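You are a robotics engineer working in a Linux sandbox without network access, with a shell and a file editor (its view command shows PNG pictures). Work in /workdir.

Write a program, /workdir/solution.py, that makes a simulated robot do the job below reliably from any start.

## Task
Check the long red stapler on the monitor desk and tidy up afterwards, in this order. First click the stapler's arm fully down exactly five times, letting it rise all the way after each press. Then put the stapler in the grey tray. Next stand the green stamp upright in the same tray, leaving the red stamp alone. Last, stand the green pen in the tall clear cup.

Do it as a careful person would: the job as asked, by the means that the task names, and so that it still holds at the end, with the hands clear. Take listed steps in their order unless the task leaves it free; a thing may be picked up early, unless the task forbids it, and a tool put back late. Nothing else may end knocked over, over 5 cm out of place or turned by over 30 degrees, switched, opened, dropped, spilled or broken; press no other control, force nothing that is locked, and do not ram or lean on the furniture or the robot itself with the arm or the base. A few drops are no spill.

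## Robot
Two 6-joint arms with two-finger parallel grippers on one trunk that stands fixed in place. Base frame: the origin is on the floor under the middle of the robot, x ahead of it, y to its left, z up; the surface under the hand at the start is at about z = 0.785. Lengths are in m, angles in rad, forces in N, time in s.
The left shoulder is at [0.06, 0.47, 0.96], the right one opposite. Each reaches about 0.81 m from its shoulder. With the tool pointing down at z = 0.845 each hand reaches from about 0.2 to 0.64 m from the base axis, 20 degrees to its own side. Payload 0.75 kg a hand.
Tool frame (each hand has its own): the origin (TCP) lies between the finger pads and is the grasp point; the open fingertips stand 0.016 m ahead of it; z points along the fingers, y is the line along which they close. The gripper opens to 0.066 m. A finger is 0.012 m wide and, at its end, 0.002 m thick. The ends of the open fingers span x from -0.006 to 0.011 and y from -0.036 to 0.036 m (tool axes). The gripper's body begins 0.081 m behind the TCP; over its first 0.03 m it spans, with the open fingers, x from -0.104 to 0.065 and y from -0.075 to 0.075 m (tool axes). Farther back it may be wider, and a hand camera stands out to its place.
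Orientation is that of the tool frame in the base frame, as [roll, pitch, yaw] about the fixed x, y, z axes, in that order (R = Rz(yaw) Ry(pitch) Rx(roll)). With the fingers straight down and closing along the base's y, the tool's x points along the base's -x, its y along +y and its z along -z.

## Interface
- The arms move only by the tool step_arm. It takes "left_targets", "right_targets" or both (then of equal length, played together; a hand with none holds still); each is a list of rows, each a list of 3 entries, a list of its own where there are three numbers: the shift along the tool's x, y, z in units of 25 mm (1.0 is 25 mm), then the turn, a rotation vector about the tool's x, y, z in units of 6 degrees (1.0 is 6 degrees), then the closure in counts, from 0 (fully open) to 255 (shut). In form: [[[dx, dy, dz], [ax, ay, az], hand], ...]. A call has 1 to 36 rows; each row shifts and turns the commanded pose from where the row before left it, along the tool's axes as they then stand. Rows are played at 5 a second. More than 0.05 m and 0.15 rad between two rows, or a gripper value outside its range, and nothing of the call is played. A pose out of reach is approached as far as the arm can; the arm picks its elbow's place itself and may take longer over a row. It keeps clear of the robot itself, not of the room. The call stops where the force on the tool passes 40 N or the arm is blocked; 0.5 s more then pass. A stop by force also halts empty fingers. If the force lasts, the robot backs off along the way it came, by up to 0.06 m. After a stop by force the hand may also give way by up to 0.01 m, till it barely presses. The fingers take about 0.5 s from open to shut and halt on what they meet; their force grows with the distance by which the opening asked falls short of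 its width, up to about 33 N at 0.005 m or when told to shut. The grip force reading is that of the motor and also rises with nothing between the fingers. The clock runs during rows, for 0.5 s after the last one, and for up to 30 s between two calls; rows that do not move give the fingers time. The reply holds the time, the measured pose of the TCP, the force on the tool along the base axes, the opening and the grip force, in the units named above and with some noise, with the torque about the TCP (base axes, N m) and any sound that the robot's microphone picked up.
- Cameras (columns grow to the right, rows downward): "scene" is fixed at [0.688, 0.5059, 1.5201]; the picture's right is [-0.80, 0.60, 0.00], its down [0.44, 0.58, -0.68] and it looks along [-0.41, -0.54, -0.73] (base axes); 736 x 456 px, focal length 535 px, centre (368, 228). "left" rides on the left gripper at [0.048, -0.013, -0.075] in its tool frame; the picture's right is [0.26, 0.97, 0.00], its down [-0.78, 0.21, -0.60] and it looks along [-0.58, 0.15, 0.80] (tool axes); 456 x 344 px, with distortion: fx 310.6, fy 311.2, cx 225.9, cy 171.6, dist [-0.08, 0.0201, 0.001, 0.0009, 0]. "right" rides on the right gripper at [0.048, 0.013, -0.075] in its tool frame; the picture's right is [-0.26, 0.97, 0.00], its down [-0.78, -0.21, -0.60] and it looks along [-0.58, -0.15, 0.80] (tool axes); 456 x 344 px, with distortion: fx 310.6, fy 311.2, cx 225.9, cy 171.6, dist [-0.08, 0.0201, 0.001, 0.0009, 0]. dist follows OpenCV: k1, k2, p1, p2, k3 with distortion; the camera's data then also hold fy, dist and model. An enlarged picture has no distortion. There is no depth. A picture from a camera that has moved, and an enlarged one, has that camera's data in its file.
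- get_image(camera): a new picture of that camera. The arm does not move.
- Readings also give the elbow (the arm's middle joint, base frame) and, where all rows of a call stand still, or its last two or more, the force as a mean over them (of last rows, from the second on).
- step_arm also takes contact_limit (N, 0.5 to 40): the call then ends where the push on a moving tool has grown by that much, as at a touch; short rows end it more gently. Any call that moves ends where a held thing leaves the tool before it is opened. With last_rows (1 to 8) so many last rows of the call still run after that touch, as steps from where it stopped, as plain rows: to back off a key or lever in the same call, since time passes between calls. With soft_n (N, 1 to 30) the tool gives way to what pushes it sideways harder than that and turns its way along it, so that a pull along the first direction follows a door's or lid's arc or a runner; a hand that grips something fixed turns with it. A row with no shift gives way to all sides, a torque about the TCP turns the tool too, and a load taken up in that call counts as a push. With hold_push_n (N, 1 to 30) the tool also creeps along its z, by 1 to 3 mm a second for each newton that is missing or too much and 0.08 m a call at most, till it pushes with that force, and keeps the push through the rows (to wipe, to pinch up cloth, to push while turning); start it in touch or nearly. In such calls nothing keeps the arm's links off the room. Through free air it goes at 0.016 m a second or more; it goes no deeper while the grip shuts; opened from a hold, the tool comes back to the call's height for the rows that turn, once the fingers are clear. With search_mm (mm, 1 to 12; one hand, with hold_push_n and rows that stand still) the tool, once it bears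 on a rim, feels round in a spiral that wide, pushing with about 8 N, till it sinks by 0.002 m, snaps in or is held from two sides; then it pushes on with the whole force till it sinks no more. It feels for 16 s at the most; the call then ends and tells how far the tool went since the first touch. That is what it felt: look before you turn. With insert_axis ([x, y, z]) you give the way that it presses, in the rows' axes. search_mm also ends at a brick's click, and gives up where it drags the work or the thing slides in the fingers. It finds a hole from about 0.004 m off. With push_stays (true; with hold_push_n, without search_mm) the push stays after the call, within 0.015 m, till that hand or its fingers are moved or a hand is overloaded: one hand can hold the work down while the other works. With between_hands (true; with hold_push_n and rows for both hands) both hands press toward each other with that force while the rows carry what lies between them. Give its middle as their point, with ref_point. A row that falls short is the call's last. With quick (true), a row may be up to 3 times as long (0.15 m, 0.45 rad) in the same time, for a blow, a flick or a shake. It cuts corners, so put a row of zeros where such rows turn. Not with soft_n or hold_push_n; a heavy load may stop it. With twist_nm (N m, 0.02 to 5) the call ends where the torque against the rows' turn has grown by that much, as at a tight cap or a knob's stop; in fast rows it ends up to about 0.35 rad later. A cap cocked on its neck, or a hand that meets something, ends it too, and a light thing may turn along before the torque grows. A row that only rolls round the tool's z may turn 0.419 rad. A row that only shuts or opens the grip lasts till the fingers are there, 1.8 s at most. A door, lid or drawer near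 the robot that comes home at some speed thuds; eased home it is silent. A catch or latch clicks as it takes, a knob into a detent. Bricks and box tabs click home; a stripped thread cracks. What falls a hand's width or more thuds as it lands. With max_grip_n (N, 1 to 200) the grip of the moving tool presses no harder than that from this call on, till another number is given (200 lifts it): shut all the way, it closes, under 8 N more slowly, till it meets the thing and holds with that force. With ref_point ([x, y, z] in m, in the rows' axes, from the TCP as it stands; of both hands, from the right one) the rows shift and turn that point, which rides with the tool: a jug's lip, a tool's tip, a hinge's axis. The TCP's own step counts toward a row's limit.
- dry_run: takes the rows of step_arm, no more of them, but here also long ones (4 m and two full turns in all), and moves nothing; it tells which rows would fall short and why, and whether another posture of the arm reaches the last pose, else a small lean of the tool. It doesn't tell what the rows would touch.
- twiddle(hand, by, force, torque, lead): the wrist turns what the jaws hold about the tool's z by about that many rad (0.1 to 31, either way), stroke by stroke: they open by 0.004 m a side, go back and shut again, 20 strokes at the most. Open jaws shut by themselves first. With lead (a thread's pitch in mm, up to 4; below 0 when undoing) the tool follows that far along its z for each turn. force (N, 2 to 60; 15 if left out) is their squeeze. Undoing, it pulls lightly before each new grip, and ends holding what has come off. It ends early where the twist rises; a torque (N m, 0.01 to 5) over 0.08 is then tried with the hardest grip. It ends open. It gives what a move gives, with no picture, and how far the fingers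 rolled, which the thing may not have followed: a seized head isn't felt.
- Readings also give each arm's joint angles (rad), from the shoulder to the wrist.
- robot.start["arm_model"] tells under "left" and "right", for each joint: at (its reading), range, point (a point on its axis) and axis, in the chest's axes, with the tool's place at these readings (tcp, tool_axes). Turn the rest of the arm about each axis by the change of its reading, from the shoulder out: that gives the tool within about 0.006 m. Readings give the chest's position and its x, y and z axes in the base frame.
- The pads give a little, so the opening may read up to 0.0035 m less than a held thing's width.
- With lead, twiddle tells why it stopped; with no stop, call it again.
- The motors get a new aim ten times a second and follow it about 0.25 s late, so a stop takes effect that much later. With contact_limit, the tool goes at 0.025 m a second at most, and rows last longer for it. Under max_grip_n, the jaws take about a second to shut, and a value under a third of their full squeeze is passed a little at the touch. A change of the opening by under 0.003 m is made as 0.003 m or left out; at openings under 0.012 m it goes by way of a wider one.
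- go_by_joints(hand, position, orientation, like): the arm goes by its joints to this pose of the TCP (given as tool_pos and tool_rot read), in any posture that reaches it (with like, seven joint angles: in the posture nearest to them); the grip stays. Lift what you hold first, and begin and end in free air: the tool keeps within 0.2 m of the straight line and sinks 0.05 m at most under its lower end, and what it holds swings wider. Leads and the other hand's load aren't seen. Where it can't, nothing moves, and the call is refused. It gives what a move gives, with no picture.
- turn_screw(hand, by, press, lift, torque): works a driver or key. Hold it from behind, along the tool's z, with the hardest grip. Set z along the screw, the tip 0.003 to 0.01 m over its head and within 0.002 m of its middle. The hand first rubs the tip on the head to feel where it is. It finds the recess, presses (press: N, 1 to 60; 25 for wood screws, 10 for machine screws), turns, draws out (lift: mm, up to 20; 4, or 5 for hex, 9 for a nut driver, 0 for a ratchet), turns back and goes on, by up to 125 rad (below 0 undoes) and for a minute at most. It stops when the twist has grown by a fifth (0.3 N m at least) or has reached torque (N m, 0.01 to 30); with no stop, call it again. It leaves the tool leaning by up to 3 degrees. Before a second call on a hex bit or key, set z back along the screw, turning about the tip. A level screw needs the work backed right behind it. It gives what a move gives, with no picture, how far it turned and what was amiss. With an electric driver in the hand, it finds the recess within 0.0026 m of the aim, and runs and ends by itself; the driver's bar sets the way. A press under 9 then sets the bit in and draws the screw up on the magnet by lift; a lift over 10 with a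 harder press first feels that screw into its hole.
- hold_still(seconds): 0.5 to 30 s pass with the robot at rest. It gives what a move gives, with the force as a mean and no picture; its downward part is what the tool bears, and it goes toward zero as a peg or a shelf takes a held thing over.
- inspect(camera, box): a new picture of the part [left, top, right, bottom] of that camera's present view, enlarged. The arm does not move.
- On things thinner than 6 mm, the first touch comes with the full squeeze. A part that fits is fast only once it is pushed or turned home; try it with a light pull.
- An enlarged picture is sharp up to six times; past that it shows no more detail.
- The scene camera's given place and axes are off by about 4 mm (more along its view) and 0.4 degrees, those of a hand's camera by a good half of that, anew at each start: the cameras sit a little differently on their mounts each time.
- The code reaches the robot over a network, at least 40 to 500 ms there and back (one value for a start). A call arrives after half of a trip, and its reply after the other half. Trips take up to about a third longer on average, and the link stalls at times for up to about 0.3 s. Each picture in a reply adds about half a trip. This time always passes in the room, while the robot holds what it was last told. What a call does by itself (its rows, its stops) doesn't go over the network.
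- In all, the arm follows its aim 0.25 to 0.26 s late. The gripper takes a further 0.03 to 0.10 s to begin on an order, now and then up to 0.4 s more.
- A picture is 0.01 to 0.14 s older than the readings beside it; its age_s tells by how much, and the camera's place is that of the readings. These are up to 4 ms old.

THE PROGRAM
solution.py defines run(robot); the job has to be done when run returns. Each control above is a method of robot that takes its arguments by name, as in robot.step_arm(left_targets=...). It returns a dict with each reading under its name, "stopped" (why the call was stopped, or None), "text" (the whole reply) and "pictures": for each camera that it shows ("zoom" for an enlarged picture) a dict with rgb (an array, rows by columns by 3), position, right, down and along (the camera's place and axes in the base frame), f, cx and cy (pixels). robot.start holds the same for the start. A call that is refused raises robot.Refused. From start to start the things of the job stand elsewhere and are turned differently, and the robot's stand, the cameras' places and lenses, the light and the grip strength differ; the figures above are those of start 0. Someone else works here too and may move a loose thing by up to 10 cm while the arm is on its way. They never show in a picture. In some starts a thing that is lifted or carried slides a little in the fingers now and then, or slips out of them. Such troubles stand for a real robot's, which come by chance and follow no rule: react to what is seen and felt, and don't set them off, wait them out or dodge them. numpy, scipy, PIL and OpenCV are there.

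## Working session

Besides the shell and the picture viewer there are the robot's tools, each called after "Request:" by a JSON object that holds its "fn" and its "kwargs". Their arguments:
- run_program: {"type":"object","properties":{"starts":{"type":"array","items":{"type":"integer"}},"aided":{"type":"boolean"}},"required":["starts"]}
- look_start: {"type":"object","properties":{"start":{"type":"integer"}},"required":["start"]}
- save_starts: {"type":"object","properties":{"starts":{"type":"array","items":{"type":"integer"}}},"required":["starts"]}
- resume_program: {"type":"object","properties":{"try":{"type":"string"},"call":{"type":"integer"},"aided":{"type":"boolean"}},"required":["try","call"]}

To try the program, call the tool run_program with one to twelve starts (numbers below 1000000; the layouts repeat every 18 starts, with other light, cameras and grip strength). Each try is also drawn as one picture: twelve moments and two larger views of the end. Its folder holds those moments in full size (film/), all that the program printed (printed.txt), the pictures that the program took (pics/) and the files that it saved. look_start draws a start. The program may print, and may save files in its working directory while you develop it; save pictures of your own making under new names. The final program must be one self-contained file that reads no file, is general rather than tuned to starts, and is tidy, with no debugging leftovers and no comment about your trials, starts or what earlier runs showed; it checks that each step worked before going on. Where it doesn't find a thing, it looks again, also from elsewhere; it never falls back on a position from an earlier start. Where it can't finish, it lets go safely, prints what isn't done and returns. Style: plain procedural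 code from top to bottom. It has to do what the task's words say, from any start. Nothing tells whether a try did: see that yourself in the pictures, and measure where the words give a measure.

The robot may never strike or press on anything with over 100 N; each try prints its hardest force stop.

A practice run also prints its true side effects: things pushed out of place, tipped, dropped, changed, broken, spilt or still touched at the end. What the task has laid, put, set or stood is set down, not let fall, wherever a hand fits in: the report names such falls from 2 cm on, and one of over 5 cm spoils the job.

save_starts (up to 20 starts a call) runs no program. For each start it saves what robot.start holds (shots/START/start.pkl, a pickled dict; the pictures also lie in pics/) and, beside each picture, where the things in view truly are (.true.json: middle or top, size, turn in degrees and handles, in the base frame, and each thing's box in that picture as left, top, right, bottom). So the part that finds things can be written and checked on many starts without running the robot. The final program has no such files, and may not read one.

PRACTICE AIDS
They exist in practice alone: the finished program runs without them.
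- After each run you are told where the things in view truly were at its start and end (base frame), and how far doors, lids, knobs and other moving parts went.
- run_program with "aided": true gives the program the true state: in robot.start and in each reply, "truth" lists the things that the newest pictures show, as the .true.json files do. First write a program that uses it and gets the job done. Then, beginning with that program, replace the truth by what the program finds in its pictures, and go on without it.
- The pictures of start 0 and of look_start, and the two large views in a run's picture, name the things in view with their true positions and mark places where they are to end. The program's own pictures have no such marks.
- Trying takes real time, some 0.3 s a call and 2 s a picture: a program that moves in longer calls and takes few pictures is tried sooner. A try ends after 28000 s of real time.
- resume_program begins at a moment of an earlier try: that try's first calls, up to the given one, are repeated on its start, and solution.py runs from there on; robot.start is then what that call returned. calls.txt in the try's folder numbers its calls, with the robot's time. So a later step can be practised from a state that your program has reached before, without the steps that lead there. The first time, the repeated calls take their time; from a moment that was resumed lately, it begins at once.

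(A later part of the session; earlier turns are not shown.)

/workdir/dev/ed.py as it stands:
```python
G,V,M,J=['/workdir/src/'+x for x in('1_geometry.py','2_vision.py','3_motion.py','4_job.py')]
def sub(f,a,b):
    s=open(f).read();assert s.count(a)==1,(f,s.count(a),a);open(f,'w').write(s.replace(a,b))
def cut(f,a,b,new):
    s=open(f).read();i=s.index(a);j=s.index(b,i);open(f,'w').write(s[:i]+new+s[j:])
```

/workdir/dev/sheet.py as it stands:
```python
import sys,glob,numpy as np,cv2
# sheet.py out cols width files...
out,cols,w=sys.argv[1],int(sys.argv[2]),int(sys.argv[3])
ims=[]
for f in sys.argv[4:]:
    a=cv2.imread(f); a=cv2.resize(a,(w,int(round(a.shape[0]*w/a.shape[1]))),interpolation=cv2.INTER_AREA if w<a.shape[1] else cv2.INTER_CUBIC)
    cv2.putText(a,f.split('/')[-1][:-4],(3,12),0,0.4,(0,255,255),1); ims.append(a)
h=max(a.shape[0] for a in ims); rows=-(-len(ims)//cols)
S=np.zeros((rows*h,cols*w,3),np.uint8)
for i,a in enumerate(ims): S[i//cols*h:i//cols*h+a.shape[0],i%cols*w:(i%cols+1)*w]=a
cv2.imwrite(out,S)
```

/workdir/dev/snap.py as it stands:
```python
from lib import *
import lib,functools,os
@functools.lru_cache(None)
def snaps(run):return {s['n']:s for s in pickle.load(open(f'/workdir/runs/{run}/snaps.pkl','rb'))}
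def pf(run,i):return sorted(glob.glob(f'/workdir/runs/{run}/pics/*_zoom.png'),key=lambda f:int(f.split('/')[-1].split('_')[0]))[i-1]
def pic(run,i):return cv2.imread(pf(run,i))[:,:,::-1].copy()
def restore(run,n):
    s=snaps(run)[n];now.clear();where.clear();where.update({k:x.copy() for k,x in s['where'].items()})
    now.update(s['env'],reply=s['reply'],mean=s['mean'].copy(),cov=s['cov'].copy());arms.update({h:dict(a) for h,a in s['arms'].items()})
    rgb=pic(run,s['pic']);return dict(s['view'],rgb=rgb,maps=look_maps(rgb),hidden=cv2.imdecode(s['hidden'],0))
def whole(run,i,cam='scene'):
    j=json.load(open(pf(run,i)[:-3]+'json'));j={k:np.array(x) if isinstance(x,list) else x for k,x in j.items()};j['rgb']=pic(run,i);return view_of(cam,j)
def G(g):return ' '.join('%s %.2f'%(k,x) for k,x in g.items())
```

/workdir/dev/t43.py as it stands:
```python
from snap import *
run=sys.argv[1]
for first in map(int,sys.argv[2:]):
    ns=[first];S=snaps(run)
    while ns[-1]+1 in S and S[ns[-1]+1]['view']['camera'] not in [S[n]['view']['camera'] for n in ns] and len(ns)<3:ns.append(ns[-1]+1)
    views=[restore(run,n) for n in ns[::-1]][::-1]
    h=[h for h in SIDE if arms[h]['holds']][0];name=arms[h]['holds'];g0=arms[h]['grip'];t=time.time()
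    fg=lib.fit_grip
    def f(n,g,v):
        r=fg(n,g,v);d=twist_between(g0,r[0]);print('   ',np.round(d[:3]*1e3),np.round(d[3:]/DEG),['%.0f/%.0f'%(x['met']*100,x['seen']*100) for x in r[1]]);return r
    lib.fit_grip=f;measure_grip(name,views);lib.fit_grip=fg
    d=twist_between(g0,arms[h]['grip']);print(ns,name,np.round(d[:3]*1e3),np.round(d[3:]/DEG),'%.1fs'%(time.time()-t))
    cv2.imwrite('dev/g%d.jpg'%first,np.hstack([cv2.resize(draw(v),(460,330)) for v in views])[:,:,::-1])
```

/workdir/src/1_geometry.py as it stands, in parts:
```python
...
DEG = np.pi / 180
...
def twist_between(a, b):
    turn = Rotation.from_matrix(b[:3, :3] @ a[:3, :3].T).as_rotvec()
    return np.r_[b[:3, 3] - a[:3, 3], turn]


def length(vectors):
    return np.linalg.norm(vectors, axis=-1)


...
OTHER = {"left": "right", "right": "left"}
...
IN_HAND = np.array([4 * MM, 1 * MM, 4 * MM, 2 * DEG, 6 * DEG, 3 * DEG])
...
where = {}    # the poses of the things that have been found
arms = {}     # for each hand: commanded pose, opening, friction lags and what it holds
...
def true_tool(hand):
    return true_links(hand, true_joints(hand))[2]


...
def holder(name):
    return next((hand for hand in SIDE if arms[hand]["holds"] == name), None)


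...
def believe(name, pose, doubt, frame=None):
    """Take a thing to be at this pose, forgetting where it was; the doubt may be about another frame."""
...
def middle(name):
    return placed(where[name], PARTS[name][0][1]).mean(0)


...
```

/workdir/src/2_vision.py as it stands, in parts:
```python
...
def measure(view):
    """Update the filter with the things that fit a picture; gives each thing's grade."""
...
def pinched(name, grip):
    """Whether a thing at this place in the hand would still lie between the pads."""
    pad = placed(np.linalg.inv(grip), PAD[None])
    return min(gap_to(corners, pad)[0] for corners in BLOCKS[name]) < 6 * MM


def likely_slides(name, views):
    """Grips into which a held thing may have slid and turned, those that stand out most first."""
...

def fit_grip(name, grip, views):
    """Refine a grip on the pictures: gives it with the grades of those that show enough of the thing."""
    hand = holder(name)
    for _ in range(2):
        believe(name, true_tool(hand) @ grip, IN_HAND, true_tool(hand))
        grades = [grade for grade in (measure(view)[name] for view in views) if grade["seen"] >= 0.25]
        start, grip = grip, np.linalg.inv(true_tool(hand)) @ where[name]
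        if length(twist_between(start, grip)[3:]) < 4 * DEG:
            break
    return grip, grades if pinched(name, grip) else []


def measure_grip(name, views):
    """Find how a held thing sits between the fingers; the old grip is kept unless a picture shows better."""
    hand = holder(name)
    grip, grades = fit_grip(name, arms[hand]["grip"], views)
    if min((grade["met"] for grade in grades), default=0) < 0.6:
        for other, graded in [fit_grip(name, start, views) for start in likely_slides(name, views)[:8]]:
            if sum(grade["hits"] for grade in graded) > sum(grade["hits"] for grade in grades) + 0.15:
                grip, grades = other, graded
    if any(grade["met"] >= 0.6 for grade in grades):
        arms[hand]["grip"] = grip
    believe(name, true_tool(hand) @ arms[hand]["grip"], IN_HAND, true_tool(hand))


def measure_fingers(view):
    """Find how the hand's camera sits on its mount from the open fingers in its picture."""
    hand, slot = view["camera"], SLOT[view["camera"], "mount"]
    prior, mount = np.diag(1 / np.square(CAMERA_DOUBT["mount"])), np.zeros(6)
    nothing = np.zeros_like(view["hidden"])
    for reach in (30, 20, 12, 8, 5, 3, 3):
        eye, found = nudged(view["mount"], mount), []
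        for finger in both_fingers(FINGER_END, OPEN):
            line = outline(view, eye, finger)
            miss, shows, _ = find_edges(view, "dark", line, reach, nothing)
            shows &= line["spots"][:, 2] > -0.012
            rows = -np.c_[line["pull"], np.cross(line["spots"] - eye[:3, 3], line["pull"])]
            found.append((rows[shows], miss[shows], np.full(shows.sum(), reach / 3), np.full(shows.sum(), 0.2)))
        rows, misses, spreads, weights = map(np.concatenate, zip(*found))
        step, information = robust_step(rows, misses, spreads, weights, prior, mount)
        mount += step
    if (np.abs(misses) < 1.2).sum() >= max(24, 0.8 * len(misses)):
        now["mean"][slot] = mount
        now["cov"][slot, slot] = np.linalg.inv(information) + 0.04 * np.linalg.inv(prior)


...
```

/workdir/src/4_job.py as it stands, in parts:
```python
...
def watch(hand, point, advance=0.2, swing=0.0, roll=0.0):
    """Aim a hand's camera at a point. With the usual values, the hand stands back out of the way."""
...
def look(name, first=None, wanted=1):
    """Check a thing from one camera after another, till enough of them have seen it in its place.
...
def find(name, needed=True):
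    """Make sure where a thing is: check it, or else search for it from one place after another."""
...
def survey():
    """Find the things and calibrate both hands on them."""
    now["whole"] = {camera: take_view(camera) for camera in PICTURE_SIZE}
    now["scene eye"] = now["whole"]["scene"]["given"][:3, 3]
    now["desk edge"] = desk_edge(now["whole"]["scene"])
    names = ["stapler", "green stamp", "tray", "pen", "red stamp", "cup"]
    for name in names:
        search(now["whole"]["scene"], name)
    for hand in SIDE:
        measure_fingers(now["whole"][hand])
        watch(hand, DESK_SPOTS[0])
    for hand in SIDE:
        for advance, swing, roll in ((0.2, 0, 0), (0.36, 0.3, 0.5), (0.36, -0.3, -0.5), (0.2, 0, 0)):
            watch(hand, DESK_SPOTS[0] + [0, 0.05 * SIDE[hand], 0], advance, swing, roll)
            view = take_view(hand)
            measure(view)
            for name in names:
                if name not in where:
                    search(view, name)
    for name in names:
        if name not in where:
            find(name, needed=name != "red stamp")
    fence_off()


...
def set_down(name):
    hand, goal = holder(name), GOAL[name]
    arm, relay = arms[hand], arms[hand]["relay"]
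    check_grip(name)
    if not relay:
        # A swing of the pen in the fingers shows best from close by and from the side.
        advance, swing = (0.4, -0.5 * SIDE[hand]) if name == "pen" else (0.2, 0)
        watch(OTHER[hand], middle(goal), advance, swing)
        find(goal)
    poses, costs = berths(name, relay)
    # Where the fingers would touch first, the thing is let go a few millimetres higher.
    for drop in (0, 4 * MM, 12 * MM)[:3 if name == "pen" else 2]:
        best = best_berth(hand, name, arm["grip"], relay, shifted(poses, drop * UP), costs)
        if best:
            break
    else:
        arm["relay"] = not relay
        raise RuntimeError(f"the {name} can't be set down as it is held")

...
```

```bash
cd /workdir && A=runs/016_start70; B=runs/016_start74; python3 dev/sheet.py dev/s.png 4 456 $A/v185.jpg $A/v186.jpg $A/v188.jpg $A/v189.jpg $A/v199.jpg $A/v200.jpg $B/v035.jpg $B/v036.jpg $B/v037.jpg $B/v038.jpg $B/v039.jpg $B/v057.jpg; grep -E "v05[5-9]|v06[0-9]" $B/log.txt | cut -c1-120 | head -12; awk '/== tidy green stamp/{f=1} f' $B/log.txt | cut -c1-170 | head -32
```

```text
 157.0 c102  see v055 right f292 sta?83/19 tra?90/16
 157.0 c102  see v056 scene f1504 sta-38/41 tra?62/41 cup?100/11
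 157.0 c102  see v057 left f993 tra+100/67
 157.0 c102  see v058 right f292 sta?100/20 tra?90/16
 157.0 c102  see v059 scene f1504 sta-38/41 tra?62/41 cup?100/11
 157.0 c102  see v060 left f993 tra+100/67
 157.0 c102  see v061 right f292 sta?67/23 tra?90/16
 157.0 c102  see v062 scene f1504 sta-35/41 tra?62/41 cup?100/11
 157.0 c102  see v063 left f993 sta?0/9 tra+100/67
 157.0 c102  see v064 right f292 sta?25/19 tra?100/12
 157.0 c102  see v065 scene f1504 sta?25/38 tra?62/41 cup?100/11
 157.0 c102  see v066 left f993 tra+100/67
 187.4 c122 == tidy green stamp
 187.4 c122 == find tray
 187.4 c123  see v105 scene f994 sta?62/100 gre+97/130 tra+70/67 pen+125/70 red+92/127 cup+100/100
 187.4 c123  look tray True moved [ 0. -0. -0.] [ 0. -0. -0.] at [ 452.2 -260.7  784.8] err 
 187.4 c123 == find green stamp
 187.4 c124  see v106 scene f2775 gre+94/130
 187.4 c124  look green stamp True moved [0.4 0.  0. ] [ 0.  -0.  -0.1] at [562.3 -19.  785.3] err 
 187.4 c125  see v107 scene f584 sta?62/100 gre+97/130 tra+74/66 pen+125/97 red+92/130 cup+97/100
 187.4 c125 PLAN green stamp right tilt 40 turn -30 [ 0.  0. 52.] 
 187.4 c125 == pick_up green stamp
 193.1 c126  travel l [ 261.   274.2 1132.1] miss [ 0.8  0.9 -1. ] 0.7deg q [-0.8 -0.6  2.  -0.   1.2 -0. ] w66.0
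 199.2 c127  travel r [546.2 -47.1 875.6] miss [ 1.  -1.   3.3] 0.9deg q [ 0.6  0.8  1.2  0.5  0.6 -0.7] w66.0
 199.2 c128  see v108 right f305 gre+100/130
 199.2 c129  see v109 scene f2775 gre+96/41
 199.2 c129  look green stamp True moved [ 0.3 -0.1  0. ] [ 0.  -0.  -0.2] at [562.3 -19.1 785.3] err 
 205.7 c133  reach r [555.3 -31.4 854.2] miss [ 1.3 -0.7  0.4] 0.3deg F [3.1 4.  0.5] w66.0
 205.7 c134  see v110 right f292 gre+100/130
 205.7 c134  look green stamp True moved [-0.1 -0.1  0. ] [ 0. -0. -0.] at [562.2 -19.1 785.3] err 
 211.6 c138  reach r [562.2 -19.2 837.3] miss [3.  0.9 6. ] 0.9deg F [17.2 13.  -2.1] w66.0
 215.6 c141  fingers r 0 ->27.0 20.8
 219.6 c143  reach r [559.5 -21.9 855.7] miss [-0.1  0.5  5.3] 0.6deg F [-3.5 -0.6 -9.5] w27.0
 219.6 c143 == set_down green stamp
 219.6 c146  see v111 right f292 gre+85/94
 219.6 c146  see v112 scene f2514 gre+92/41 tra?67/5
 219.6 c146  see v113 left f1282 gre+97/82 cup?88/12
 219.6 c146  look green stamp True moved [-6.9  2.2  4.2] [-0.3 -0.7  2.1] TCP in thing [-11.2  -0.3  44.4] held
 222.7 c147  travel l [ 193.6  221.1 1136.5] miss [-1.7 -0.8  2.1] 0.5deg q [-1.1 -0.6  2.   0.   1.2 -0. ] w66.0
 222.7 c147 == find tray
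 222.7 c148  see v114 scene f994 sta?62/100 gre+100/36 tra+67/67 pen+125/67 red+95/128 cup?100/38
 222.7 c148  look tray True moved [ 0.  -0.1 -0. ] [-0. -0. -0.] at [ 452.2 -261.1  784.8] err 
 240.1 c151  travel r [ 474.5 -196.8  867.2] miss [-2.8 -2.4 -1.7] 1.0deg q [ 0.8  0.8  1.1 -0.6  1.5  2.1] w27.0
 240.1 c152  see v115 scene f994 sta?62/100 gre+100/56 tra+67/56 pen+122/69 red+92/128 cup+100/100
```

View /workdir/dev/s.png

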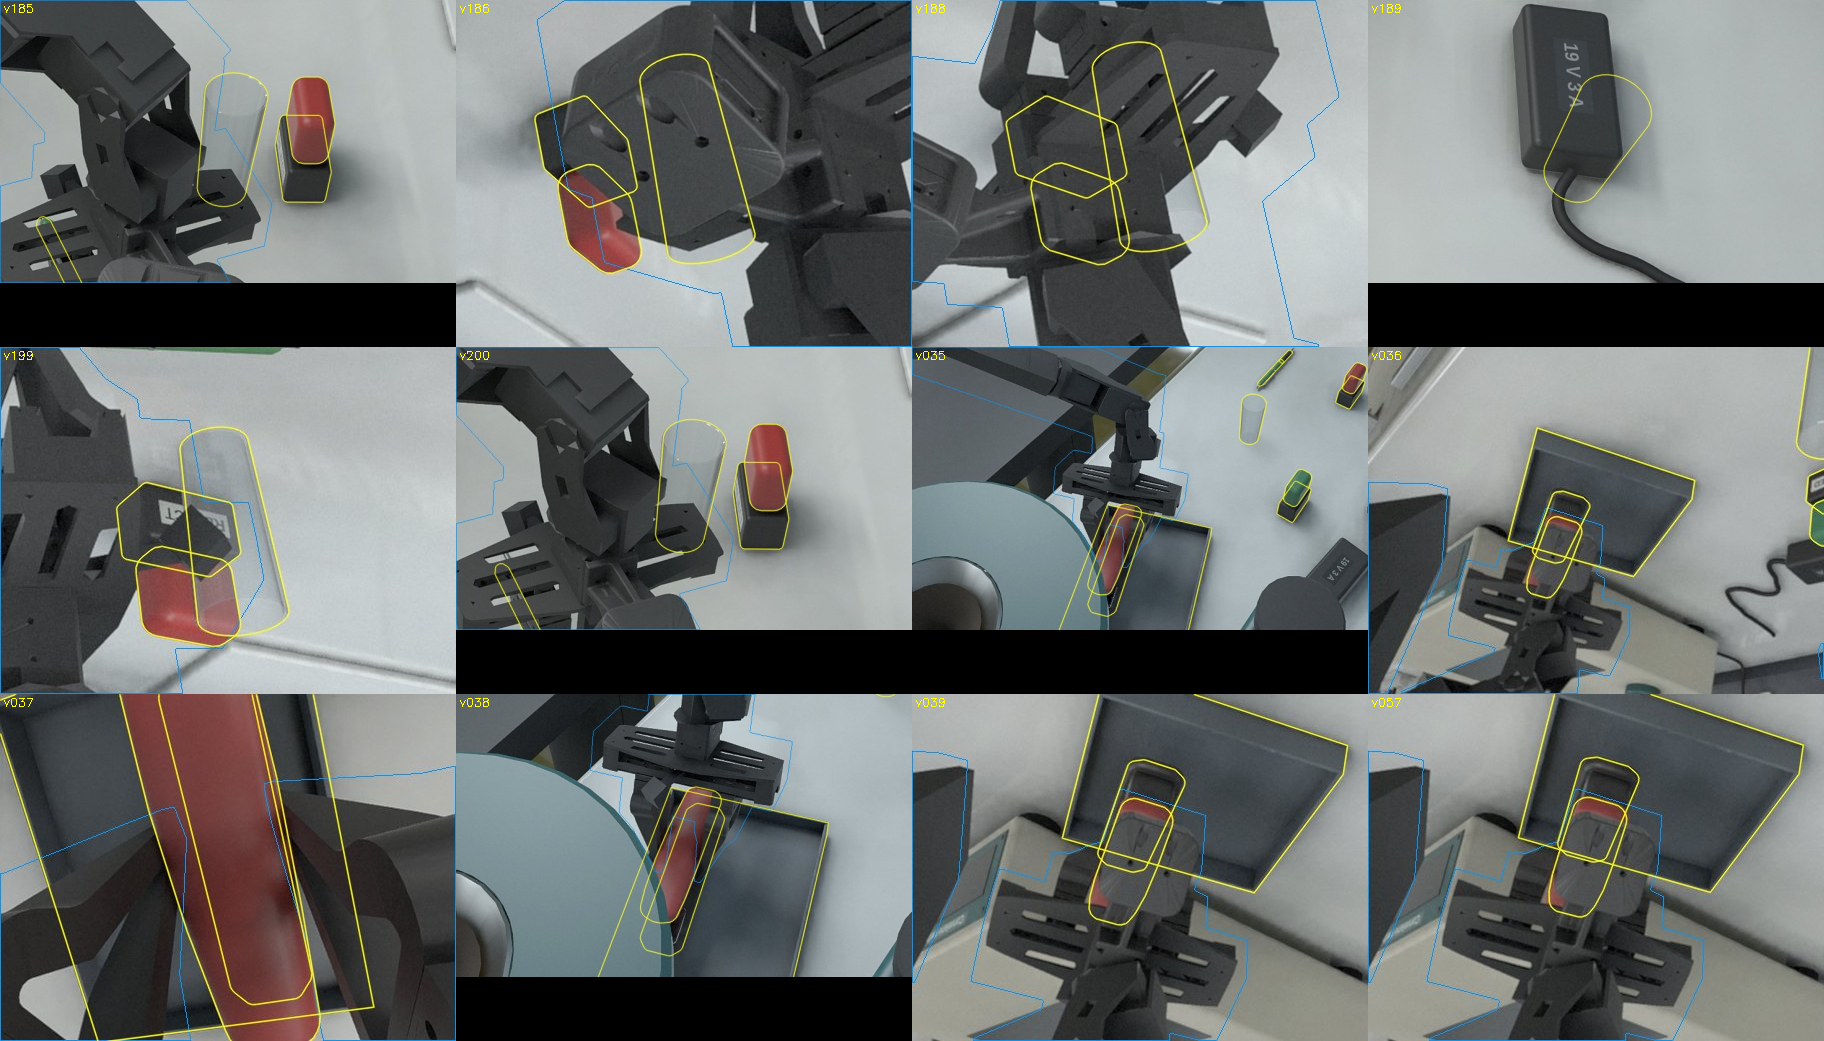

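```bash
cd /workdir && for r in 74 72 68 73 75 64; do python3 - <<E
import re
ls=open('runs/016_start$r/log.txt').read().split('\n');see=[];out=[]
for l in ls:
    if ' see ' in l:see.append(l)
    elif 'TCP in thing' in l:
        c=see[-1].split()[1];run=[s for s in see if s.split()[1]==c]
        if len(run)>7:out.append(int(run[0].split()[3][1:]))
print($r,out)
open('dev/a.sh','w').write('python3 dev/t43.py 016_start$r '+' '.join(map(str,out)))
E
sh dev/a.sh; done
```

```text
74 [37, 72]
    [0. 0. 0.] [ 0.  1. -0.] ['35/41']
    [-1.  0. -0.] [-0.  2.  0.] ['37/42']
    [-0.  0.  1.] [ 0. -2. -1.] ['37/42']
    [-15.  -1.  -1.] [0. 9. 1.] ['67/28', '21/38', '0/36']
    [-30.  -0.  -8.] [  0. -16.   0.] ['15/41', '9/34']
    [-4.  1. -2.] [ 0. -1. -1.] ['38/41']
    [-6. -1.  2.] [ 0. -0. -0.] ['35/41']
    [-22.  -0. -14.] [  0. -14.   0.] ['25/38']
    [-14.  -0.  -3.] [-0. 13.  2.] ['68/34', '0/34', '0/36']
[37, 38, 39] stapler [0. 0. 0.] [0. 0. 0.] 2.2s
    [1. 1. 0.] [ 0.  1. -0.] ['31/41']
    [-30.   0.  -6.] [  0. -14.  -1.] ['17/36', '9/34']
    [-7. -1.  2.] [ 1.  1. -0.] ['69/25', '35/41']
    [-30.   1.  -0.] [  0. -17.  -1.] ['17/38', '38/41']
    [-12.   0.  -3.] [ 1. -1. -2.] ['28/39']
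    [-23.   0.  15.] [ -0. -17.  -1.] ['37/42', '0/50']
    [-4.  0. -0.] [0. 4. 0.] ['35/41']
    [-22.   0.  10.] [  0. -15.  -0.] ['29/33', '3/45']
    [-27.   0. -12.] [ 0. -8. -1.] ['40/31', '27/34']
[72, 73, 74] stapler [-7. -1.  2.] [ 1.  1. -0.] 2.1s
72 []
68 [89]
    [ 1. -0. -1.] [ 0.  0. -0.] []
    [-9.  1.  5.] [ -0. -13.   1.] ['125/28']
    [-11.   1.   9.] [ -0. -21.   1.] ['96/27']
    [-4.  1. 18.] [ -0. -22.   1.] ['0/30']
    [-0.  1.  7.] [-0. -8. -0.] []
    [5. 1. 9.] [-0. -8.  1.] []
    [-19.   1.   9.] [ -1. -21.   1.] ['75/31', '0/28']
    [-17.   1.   5.] [ -0. -13.   1.] ['106/31']
    [ 4.  2. 26.] [ -1. -22.   1.] ['0/38']
[89, 90, 91] pen [-9.  1.  5.] [ -0. -13.   1.] 1.4s
73 [130]
    [ 5.  2. 16.] [-1. 20. -2.] ['93/67', '0/72']
    [ 7.  0. 23.] [-1. 32.  1.] ['122/70', '122/70']
    [ 4.  1. 22.] [-1. 33.  2.] ['122/70', '122/70']
    [-4.  1. 27.] [-1. 24. -0.] ['122/69', '52/72']
    [ 4.  0. 23.] [-1. 32.  2.] ['119/69', '122/70']
    [ 4.  0. 23.] [-1. 32.  1.] ['119/70', '122/70']
    [-9.  1. 30.] [-0. 21. -1.] ['122/67', '8/72']
    [ 8. -0. 25.] [-1. 28.  1.] ['122/70', '88/69']
    [ 5.  1. 23.] [-1. 32.  1.] ['122/70', '122/70']
[130, 131, 132] pen [ 7.  0. 23.] [-1. 32.  1.] 2.0s
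75 [71, 107, 146, 190, 249]
    [-0. -0. -1.] [0. 1. 0.] ['44/70', '72/45']
    [-0.  0. -1.] [0. 1. 0.] ['44/70', '72/45']
    [ 0. -0. -0.] [ 1.  1. -0.] ['43/72', '79/45']
    [ 0.  0. -1.] [-0.  2.  1.] ['43/72', '77/47']
    [-10.  -0. -18.] [-1. 22.  0.] ['51/58', '60/47']
    [ 1. -1.  1.] [ 1. -1. -1.] ['43/72', '69/45']
    [-36.  -0.   8.] [ 0. 24. -0.] ['54/92', '0/98']
    [-11.  -0.  12.] [  0. -24.  -0.] ['25/62', '14/56']
    [ 2. -1.  0.] [ 0.  1. -1.] ['41/72', '76/45']
[71, 72, 73] green stamp [-0. -0. -1.] [0. 1. 0.] 3.1s
    [-0.  0.  1.] [-0. -1.  0.] ['43/72', '100/48']
    [-0.  0.  1.] [-0. -1. -0.] ['43/72', '100/47']
    [-0.  0.  2.] [-1. -2.  0.] ['43/72', '100/50']
    [-1.  0.  0.] [-0. -0. -0.] ['43/72', '100/48']
    [ 5.  1. 21.] [ -0. -20.   0.] ['43/77', '67/52']
    [-11.   0. -17.] [ 0. 21. -0.] ['50/56', '71/48']
    [-38.   1. -10.] [-1. 40.  0.] ['91/73', '2/73']
    [ 1. -0. 39.] [  0. -38.   0.] ['46/75', '62/50']
    [-2. -0. -2.] [ 1.  3. -1.] ['44/67', '100/50']
[107, 108, 109] green stamp [-0.  0.  1.] [-0. -1.  0.] 2.7s
    [0. 0. 0.] [-0. -1.  0.] ['43/72', '100/50']
    [0. 0. 0.] [-0. -1.  0.] ['43/72', '100/50']
    [ 6.  1. 22.] [ -0. -21.   1.] ['43/77', '64/52']
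    [1. 1. 1.] [-0. -2.  1.] ['43/72', '100/50']
    [ 5.  0. 33.] [  0. -32.   0.] ['43/77', '0/47', '67/52']
    [ 3.  0. 41.] [  0. -40.   0.] ['42/75', '0/47', '65/48']
    [ 1.  0. -0.] [ 0. -0. -0.] ['43/72', '100/50']
    [-0.  1. -3.] [ 1.  3. -0.] ['45/69', '100/50']
    [-5. -0. 52.] [  0. -64.  -0.] ['32/69', '18/77']
[146, 147, 148] green stamp [0. 0. 0.] [-0. -1.  0.] 2.8s
    [1. 1. 0.] [-0.  1. -0.] ['92/61', '36/66']
    [1. 1. 0.] [-0.  1. -0.] ['95/59', '36/66']
    [1. 1. 0.] [-0.  1. -0.] ['95/59', '36/66']
    [-8. -0. -2.] [  0. -10.   0.] ['85/72', '2/70']
    [-8. -0. -2.] [  0. -10.   0.] ['85/72', '2/72']
    [-0.  1. -0.] [-1. -0. -0.] ['93/66', '34/64']
    [3. 2. 0.] [-1.  3. -0.] ['95/58', '35/67']
    [-8. -0. -2.] [  0. -11.   0.] ['80/72', '0/72']
    [3. 2. 0.] [-1.  3. -1.] ['95/59', '35/67']
[190, 191, 192] green stamp [1. 1. 0.] [-0.  1. -0.] 2.8s
    [0. 0. 0.] [ 0. -0. -0.] ['37/72', '21/45']
    [-22.   1.  24.] [ -0. -32.   0.] ['82/77', '46/44', '24/70']
    [ 6.  0. 31.] [-0.  1.  1.] ['100/77', '97/45', '100/78']
    [-30.   1.  19.] [ -0. -41.   0.] ['83/72', '44/42', '27/69']
    [11.  1. 30.] [-2.  8.  1.] ['92/81', '97/45', '84/80']
    [ 5.  0. 31.] [-0.  0.  1.] ['100/77', '96/44', '100/78']
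    [ 8.  1. 31.] [-1.  4.  1.] ['100/77', '97/45', '98/80']
    [-48.  -1.   6.] [  1. -71.   1.] ['92/78', '44/42', '52/72']
    [ 5.  0. 31.] [-0.  1.  1.] ['100/77', '97/45', '100/78']
[249, 250, 251] green stamp [ 6.  0. 31.] [-0.  1.  1.] 2.4s
64 []
```

```bash
cd /workdir && cat > dev/e.py <<'E'
import sys;sys.path.append('dev')
from ed import *
cut(V,'def fit_grip','def measure_fingers','''def fit_grip(name, grip, views):
    """Refine a grip on the pictures.

    Gives it with how well it is met in those that show enough of the thing, and its hits in all.
    """
    hand = holder(name)
    for _ in range(2):
        believe(name, true_tool(hand) @ grip, IN_HAND, true_tool(hand))
        grades = [measure(view)[name] for view in views]
        start, grip = grip, np.linalg.inv(true_tool(hand)) @ where[name]
        if length(twist_between(start, grip)[3:]) < 4 * DEG:
            break
    if not pinched(name, grip):
        return grip, [0], 0
    met = [grade["met"] for grade in grades if grade["seen"] >= 0.25]
    return grip, met or [0], sum(grade["hits"] for grade in grades)


def measure_grip(name, views):
    """Find how a held thing sits between the fingers; the old grip is kept unless a picture shows better."""
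    hand = holder(name)
    grip, met, hits = fit_grip(name, arms[hand]["grip"], views)
    if min(met) < 0.6:
        for start in likely_slides(name, views)[:8]:
            other, other_met, other_hits = fit_grip(name, start, views)
            if max(other_met) > 0.8 and other_hits > hits + 0.15:
                grip, met, hits = other, other_met, other_hits
    if max(met) >= 0.6:
        arms[hand]["grip"] = grip
    believe(name, true_tool(hand) @ arms[hand]["grip"], IN_HAND, true_tool(hand))


''')
sub(J,'''        watch(OTHER[hand], middle(goal), advance, swing)
        find(goal)
''','''        watch(OTHER[hand], middle(goal), advance, swing)
        if look(goal) is False:
            find(goal)
''')
sub(J,'''        if name not in where:
            find(name, needed=name != "red stamp")
''','''        if name not in where or not look(name, wanted=2):
            where.pop(name, None)
            find(name, needed=name != "red stamp")
''')
E
python3 dev/e.py
sed -i "s/\['%.0f\/%.0f'%(x\['met'\]\*100,x\['seen'\]\*100) for x in r\[1\]\]/np.round(r[1],2),'%.2f'%r[2]/" dev/t43.py
grep -n -B7 "TCP in" runs/014_start43/log.txt | grep -E "see v" | awk '{print $4,$5,$6}' | head -0
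python3 - <<'E'
import subprocess
for run in ['016_start74','016_start68','016_start73','016_start75','015_start64','014_start43','013_start34','013_start38','015_start57','014_start53']:
    ls=open(f'runs/{run}/log.txt').read().split('\n');see=[];out=[];mv=[]
    for l in ls:
        if ' see ' in l:see.append(l)
        elif 'TCP in thing' in l:
            c=see[-1].split()[1];r=[s for s in see if s.split()[1]==c]
            if len(r)>7:out.append(int(r[0].split()[3][1:]));mv.append(l.split('moved')[1].split('TCP')[0])
    o=subprocess.run(['python3','dev/t43.py',run]+[str(x) for x in out[:6]],capture_output=True,text=True)
    print(run,o.stderr[-200:])
    for a,b in zip([l for l in o.stdout.split('\n') if l.startswith('[')],mv):print('  ',a,' was',b)
E
```

```text
016_start74 
   [37, 38, 39] stapler [0. 0. 0.] [0. 0. 0.] 2.1s  was  [0. 0. 0.] [0. 0. 0.] 
   [72, 73, 74] stapler [0. 0. 0.] [0. 0. 0.] 2.1s  was  [-6.6 -0.9  1.9] [ 0.6  1.3 -0.5] 
016_start68 
   [89, 90, 91] pen [0. 0. 0.] [0. 0. 0.] 1.4s  was  [-9.1  0.7  5.1] [ -0.2 -13.1   0.8] 
016_start73 
   [130, 131, 132] pen [ 7.  0. 23.] [-1. 32.  1.] 2.0s  was  [ 6.8  0.4 23.4] [-0.7 31.8  1.1] 
016_start75 
   [71, 72, 73] green stamp [-0. -0. -1.] [0. 1. 0.] 3.2s  was  [-0.  -0.  -0.9] [0.  1.2 0.1] 
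   [107, 108, 109] green stamp [-0.  0.  1.] [-0. -1.  0.] 2.5s  was  [-0.4  0.1  0.9] [-0.3 -0.6  0. ] 
   [146, 147, 148] green stamp [0. 0. 0.] [-0. -1.  0.] 2.3s  was  [0.4 0.2 0.4] [-0.1 -1.2  0.1] 
   [190, 191, 192] green stamp [1. 1. 0.] [-0.  1. -0.] 2.7s  was  [0.6 1.  0.2] [-0.2  0.9 -0.2] 
   [249, 250, 251] green stamp [ 6.  0. 31.] [-0.  1.  1.] 2.2s  was  [ 5.8  0.5 30.7] [-0.3  1.3  0.6] 
015_start64 
   [92, 93, 94] pen [-2.  2. 22.] [-1. 27. -1.] 1.7s  was  [ 2.3  0.6 28.2] [ 1.7 18.5 -4.3] 
   [117, 118, 119] pen [-1. -0. -0.] [-1. 13.  2.] 2.2s  was  [10.7 -2.1 -7.7] [ 1.3 23.5  7. ] 
014_start43 
   [37, 38, 39] stapler [23. -2.  9.] [ 1. 16.  1.] 2.1s  was  [ 0.2 -0.4  0. ] [ 0.1  0.1 -0. ] 
   [52, 53, 54] stapler [ 7.  0. 20.] [ 1. -6.  1.] 2.5s  was  [0. 0. 0.] [-0.  0.  0.] 
   [69, 70, 71] stapler [ 9.  1. 18.] [-0. -5.  2.] 2.3s  was  [-0.  0. -0.] [-0. -0.  0.] 
   [82, 83, 84] stapler [ 6.  1. 19.] [-1. -8.  2.] 2.3s  was  [ 7.5 -0.6  0.7] [0.1 5.5 0.5] 
013_start34 
   [104, 105, 106] pen [ 2. -0.  2.] [ 0. -0.  0.] 0.1s  was  [ 5.6  1.4 -1.5] [-0.2  3.6  2.4] 
   [117, 118] pen [-5. -2.  4.] [ 0. -3. -2.] 0.1s  was  [ 3.9  2.8 -5.6] [-0.2  6.4  3.3] 
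013_start38 
   [36, 37, 38] stapler [13. -0. 18.] [ 1. 24.  1.] 2.3s  was  [17.2 -0.7 10.9] [ 0.7 31.3  0.7] 
015_start57 
   [57, 58, 59] green stamp [12.  1. 17.] [-0.  1.  0.] 2.6s  was  [12.3  0.6 17.2] [-0.   1.4  0.3] 
014_start53 
```

```bash
cd /workdir && python3 dev/t43.py 015_start64 117; python3 dev/t43.py 013_start38 36;  python3 dev/t43.py 014_start43 37 52; python3 dev/t43.py 016_start68 89; python3 dev/t43.py 016_start74 72; python3 dev/sheet.py dev/s.png 1 1100 dev/g117.jpg dev/g36.jpg dev/g37.jpg dev/g89.jpg
```

```text
    [ 3. -1.  4.] [ 1.  7. -1.] [0] 0.00
    [-1. -0. -0.] [-1. 13.  2.] [1.22 0.58] 1.27
    [-3.  0.  3.] [ 0.  8. -0.] [1.22 0.44] 1.23
    [-5.  1. -0.] [-1. 13.  2.] [1.25 0.11] 1.02
    [15. -5. -5.] [ 3. 20.  4.] [1.25 1.25] 1.36
    [-10.   2.   3.] [-2.  8.  1.] [1.22 0.  ] 1.05
    [-12.  -0.  23.] [-0. 16. -0.] [0.53 0.28] 1.03
    [-9.  1.  5.] [-1.  6. -1.] [1.22 0.05] 1.09
    [-2. -1.  0.] [ 0. 12.  1.] [1.25 0.38] 1.17
[117, 118, 119] pen [-1. -0. -0.] [-1. 13.  2.] 2.2s
    [-0. -0. -0.] [ 0. -0.  0.] [0.27 0.36] 0.31
    [13. -0. 18.] [ 1. 24.  1.] [0.77 1.   1.  ] 1.03
    [ 7.  1. 25.] [-0. 17.  2.] [0.72 0.89] 0.94
    [ 9.  0. 24.] [ 0. 18.  2.] [0.72 0.89] 0.94
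    [13. -1. 18.] [ 1. 25.  1.] [0.74 1.  ] 1.02
    [18. -2. 11.] [ 2. 31.  1.] [1. 1.] 1.08
    [ 2. -2. 30.] [ 2. 10.  0.] [0.55 0.69 0.9 ] 0.86
    [18. -1. 11.] [ 1. 31.  1.] [1. 1.] 1.08
    [18. -1. 11.] [ 1. 31.  1.] [0.96 1.  ] 1.08
[36, 37, 38] stapler [13. -0. 18.] [ 1. 24.  1.] 2.1s
    [ 0. -0.  0.] [ 0.  0. -0.] [0.4  0.32 0.26] 0.81
    [23. -2.  9.] [ 1. 16.  1.] [0.97 0.98 0.9 ] 2.09
    [23. -2.  9.] [ 2. 16.  1.] [0.97 0.98 0.96] 2.12
    [23. -1.  9.] [ 1. 16.  0.] [0.9  0.98 0.96] 1.98
    [23. -2. 10.] [ 2. 16.  1.] [0.71 0.98 0.98] 2.06
    [23. -1.  9.] [ 1. 16.  0.] [0.83 0.98 0.96] 1.98
    [23. -2. 10.] [ 2. 16.  0.] [0.97 0.98 0.98] 2.14
    [23. -2. 10.] [ 2. 16.  0.] [0.93 0.98 0.96] 2.11
    [23. -2. 10.] [ 2. 16.  0.] [0.97 0.98 0.96] 2.16
[37, 38, 39] stapler [23. -2.  9.] [ 1. 16.  1.] 1.9s
    [0. 0. 0.] [-0.  0.  0.] [0.52 0.51 0.53] 0.81
    [ 7.  0. 20.] [ 1. -6.  1.] [0.96 1.   0.81] 1.91
    [ 8.  0. 21.] [ 0. -6.  1.] [0.91 1.   0.89] 1.92
    [ 8.  1. 20.] [ 0. -6.  2.] [1.   1.   0.87] 1.95
    [ 8.  1. 20.] [-0. -6.  2.] [0.96 1.   0.91] 1.98
    [ 8.  1. 20.] [-1. -6.  2.] [0.96 1.   0.91] 1.95
    [ 8.  1. 20.] [-0. -6.  1.] [1.   1.   0.93] 1.98
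    [ 8.  1. 20.] [-0. -6.  2.] [0.96 1.   0.93] 1.98
    [ 8.  1. 20.] [-1. -6.  2.] [0.96 1.   0.93] 1.97
[52, 53, 54] stapler [ 7.  0. 20.] [ 1. -6.  1.] 2.5s
    [ 1. -0. -1.] [ 0.  0. -0.] [0] 0.48
    [-9.  1.  5.] [ -0. -13.   1.] [1.25] 0.53
    [-11.   1.   9.] [ -0. -21.   1.] [0.96] 0.42
    [-4.  1. 18.] [ -0. -22.   1.] [0.] 0.42
    [-0.  1.  7.] [-0. -8. -0.] [0] 0.55
    [5. 1. 9.] [-0. -8.  1.] [0] 0.56
    [-19.   1.   9.] [ -1. -21.   1.] [0.75 0.  ] 0.39
    [-17.   1.   5.] [ -0. -13.   1.] [1.06] 0.52
    [ 4.  2. 26.] [ -1. -22.   1.] [0.] 0.33
[89, 90, 91] pen [0. 0. 0.] [0. 0. 0.] 1.3s
    [1. 1. 0.] [ 0.  1. -0.] [0.31] 0.38
    [-30.   0.  -6.] [  0. -14.  -1.] [0.17 0.09] 0.25
    [-7. -1.  2.] [ 1.  1. -0.] [0.69 0.35] 0.42
    [-30.   1.  -0.] [  0. -17.  -1.] [0.17 0.38] 0.36
    [-12.   0.  -3.] [ 1. -1. -2.] [0.28] 0.39
    [-23.   0.  15.] [ -0. -17.  -1.] [0.37 0.  ] 0.30
    [-4.  0. -0.] [0. 4. 0.] [0.35] 0.48
    [-22.   0.  10.] [  0. -15.  -0.] [0.29 0.03] 0.23
    [-27.   0. -12.] [ 0. -8. -1.] [0.4  0.27] 0.31
[72, 73, 74] stapler [0. 0. 0.] [0. 0. 0.] 2.2s
```

View /workdir/dev/s.png

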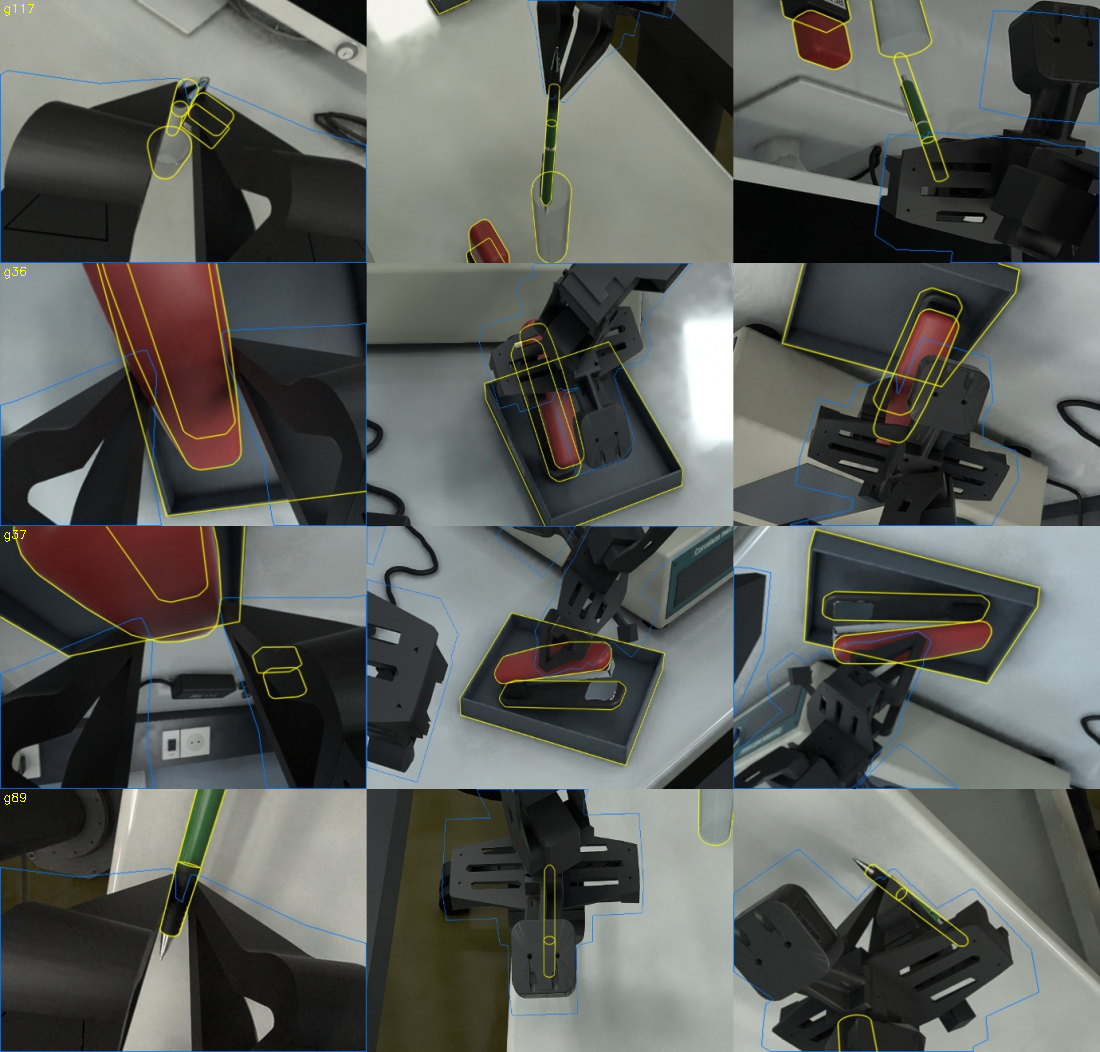

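```bash
cd /workdir && cat > dev/e.py <<'E'
import sys;sys.path.append('dev')
from ed import *
sub(V,'''    Gives it with how well it is met in those that show enough of the thing, and its hits in all.
''','''    Gives it with how well it is met in those that show enough of the thing, and a score for all.
''')
sub(V,'''        return grip, [0], 0
''','''        return grip, [0], -1
''')
sub(V,'sum(grade["hits"] for grade in grades)\n','sum(grade["hits"] - grade["misses"] / 4 for grade in grades)\n')
cut(V,'    grip, met, hits = fit_grip','    if max(met) >= 0.6','''    grip, met, score = fit_grip(name, arms[hand]["grip"], views)
    if min(met) < 0.6:
        score += 0.15
        for start in likely_slides(name, views)[:8]:
            other, other_met, other_score = fit_grip(name, start, views)
            if max(other_met) > 0.8 and other_score > score:
                grip, met, score = other, other_met, other_score
''')
E
python3 dev/e.py
cat > dev/t52.py <<'E'
import subprocess,sys
for run in sys.argv[1:]:
    ls=open(f'runs/{run}/log.txt').read().split('\n');see=[];out=[];mv=[]
    for l in ls:
        if ' see ' in l:see.append(l)
        elif 'TCP in thing' in l:
            c=see[-1].split()[1];r=[s for s in see if s.split()[1]==c]
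            if len(r)>7:out.append(int(r[0].split()[3][1:]));mv.append(l.split('moved')[1].split('TCP')[0])
    o=subprocess.run(['python3','dev/t43.py',run]+[str(x) for x in out[:6]],capture_output=True,text=True)
    print(run,o.stderr[-200:])
    for a,b in zip([l for l in o.stdout.split('\n') if l.startswith('[')],mv):print('  ',a,' was',b)
E
python3 dev/t52.py 016_start74 016_start68 016_start73 016_start75 015_start64 014_start43 013_start34 013_start38 015_start57
```

```text
016_start74 
   [37, 38, 39] stapler [0. 0. 0.] [0. 0. 0.] 2.2s  was  [0. 0. 0.] [0. 0. 0.] 
   [72, 73, 74] stapler [0. 0. 0.] [0. 0. 0.] 2.2s  was  [-6.6 -0.9  1.9] [ 0.6  1.3 -0.5] 
016_start68 
   [89, 90, 91] pen [0. 0. 0.] [0. 0. 0.] 1.4s  was  [-9.1  0.7  5.1] [ -0.2 -13.1   0.8] 
016_start73 
   [130, 131, 132] pen [ 5.  1. 23.] [-1. 32.  1.] 1.9s  was  [ 6.8  0.4 23.4] [-0.7 31.8  1.1] 
016_start75 
   [71, 72, 73] green stamp [-0. -0. -1.] [0. 1. 0.] 3.2s  was  [-0.  -0.  -0.9] [0.  1.2 0.1] 
   [107, 108, 109] green stamp [-0.  0.  1.] [-0. -1.  0.] 2.9s  was  [-0.4  0.1  0.9] [-0.3 -0.6  0. ] 
   [146, 147, 148] green stamp [0. 0. 0.] [-0. -1.  0.] 2.7s  was  [0.4 0.2 0.4] [-0.1 -1.2  0.1] 
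   [190, 191, 192] green stamp [1. 1. 0.] [-0.  1. -0.] 3.2s  was  [0.6 1.  0.2] [-0.2  0.9 -0.2] 
   [249, 250, 251] green stamp [ 8.  1. 31.] [-1.  4.  1.] 2.9s  was  [ 5.8  0.5 30.7] [-0.3  1.3  0.6] 
015_start64 
   [92, 93, 94] pen [-2.  2. 22.] [-1. 27. -1.] 2.3s  was  [ 2.3  0.6 28.2] [ 1.7 18.5 -4.3] 
   [117, 118, 119] pen [15. -5. -5.] [ 3. 20.  4.] 2.8s  was  [10.7 -2.1 -7.7] [ 1.3 23.5  7. ] 
014_start43 
   [37, 38, 39] stapler [23. -2. 10.] [ 2. 16.  0.] 2.5s  was  [ 0.2 -0.4  0. ] [ 0.1  0.1 -0. ] 
   [52, 53, 54] stapler [ 8.  1. 20.] [-0. -6.  1.] 3.0s  was  [0. 0. 0.] [-0.  0.  0.] 
   [69, 70, 71] stapler [ 9.  2. 19.] [-1. -5.  2.] 2.6s  was  [-0.  0. -0.] [-0. -0.  0.] 
   [82, 83, 84] stapler [ 6.  2. 20.] [-1. -9.  2.] 2.3s  was  [ 7.5 -0.6  0.7] [0.1 5.5 0.5] 
013_start34 
   [104, 105, 106] pen [ 2. -0.  2.] [ 0. -0.  0.] 0.1s  was  [ 5.6  1.4 -1.5] [-0.2  3.6  2.4] 
   [117, 118] pen [-5. -2.  4.] [ 0. -3. -2.] 0.1s  was  [ 3.9  2.8 -5.6] [-0.2  6.4  3.3] 
013_start38 
   [36, 37, 38] stapler [18. -2. 11.] [ 2. 31.  1.] 2.4s  was  [17.2 -0.7 10.9] [ 0.7 31.3  0.7] 
015_start57 
   [57, 58, 59] green stamp [12.  1. 17.] [-0.  1.  0.] 3.0s  was  [12.3  0.6 17.2] [-0.   1.4  0.3] 
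```

```bash
cd /workdir && awk 'length > 120' src/*.py; wc -l src/*.py solution.py; cat dev/build.sh; ls; ls dev
```

```text
   295 src/1_geometry.py
   432 src/2_vision.py
   237 src/3_motion.py
   482 src/4_job.py
  1534 solution.py
  2980 total
#!/bin/sh
# build.sh [addon.py ...]
cd /workdir; cat src/[1-9]_*.py "$@" > solution.py; python3 -m py_compile solution.py
__pycache__
dev
pics
runs
shots
solution.py
src
start0
X.pkl
a.sh
base.py
build.sh
camfit.pkl
camfit2.pkl
dbg.py
e.py
ed.py
exp1.py
exp2.py
exp3.py
exp4.py
first_ok.py
fitshape.py
g104.jpg
g107.jpg
g117.jpg
g130.jpg
g146.jpg
g162.jpg
g190.jpg
g249.jpg
g36.jpg
g37.jpg
g52.jpg
g57.jpg
g69.jpg
g71.jpg
g72.jpg
g82.jpg
g87.jpg
g89.jpg
g92.jpg
lib.py
log.py
p1.txt
p2.py
p2.txt
p3.py
plan.py
s.png
s2.png
scenes0.png
scenes1.png
scenes2.png
sheet.py
snap.py
src_015
sumlog.py
t1.py
t10.py
t11.py
t12.py
t13.py
t14.py
t15.py
t16.py
t17.py
t18.py
t19.py
t2.py
t20.py
t21.py
t22.py
t23.py
t24.py
t3.py
t30.py
t31.py
t4.py
t40.py
t41.py
t42.py
t43.py
t5.py
t50.py
t51.py
t52.py
t6.py
t7.py
t8.py
t9.py
vis.py
x_drop.py
x_stretch.py
```

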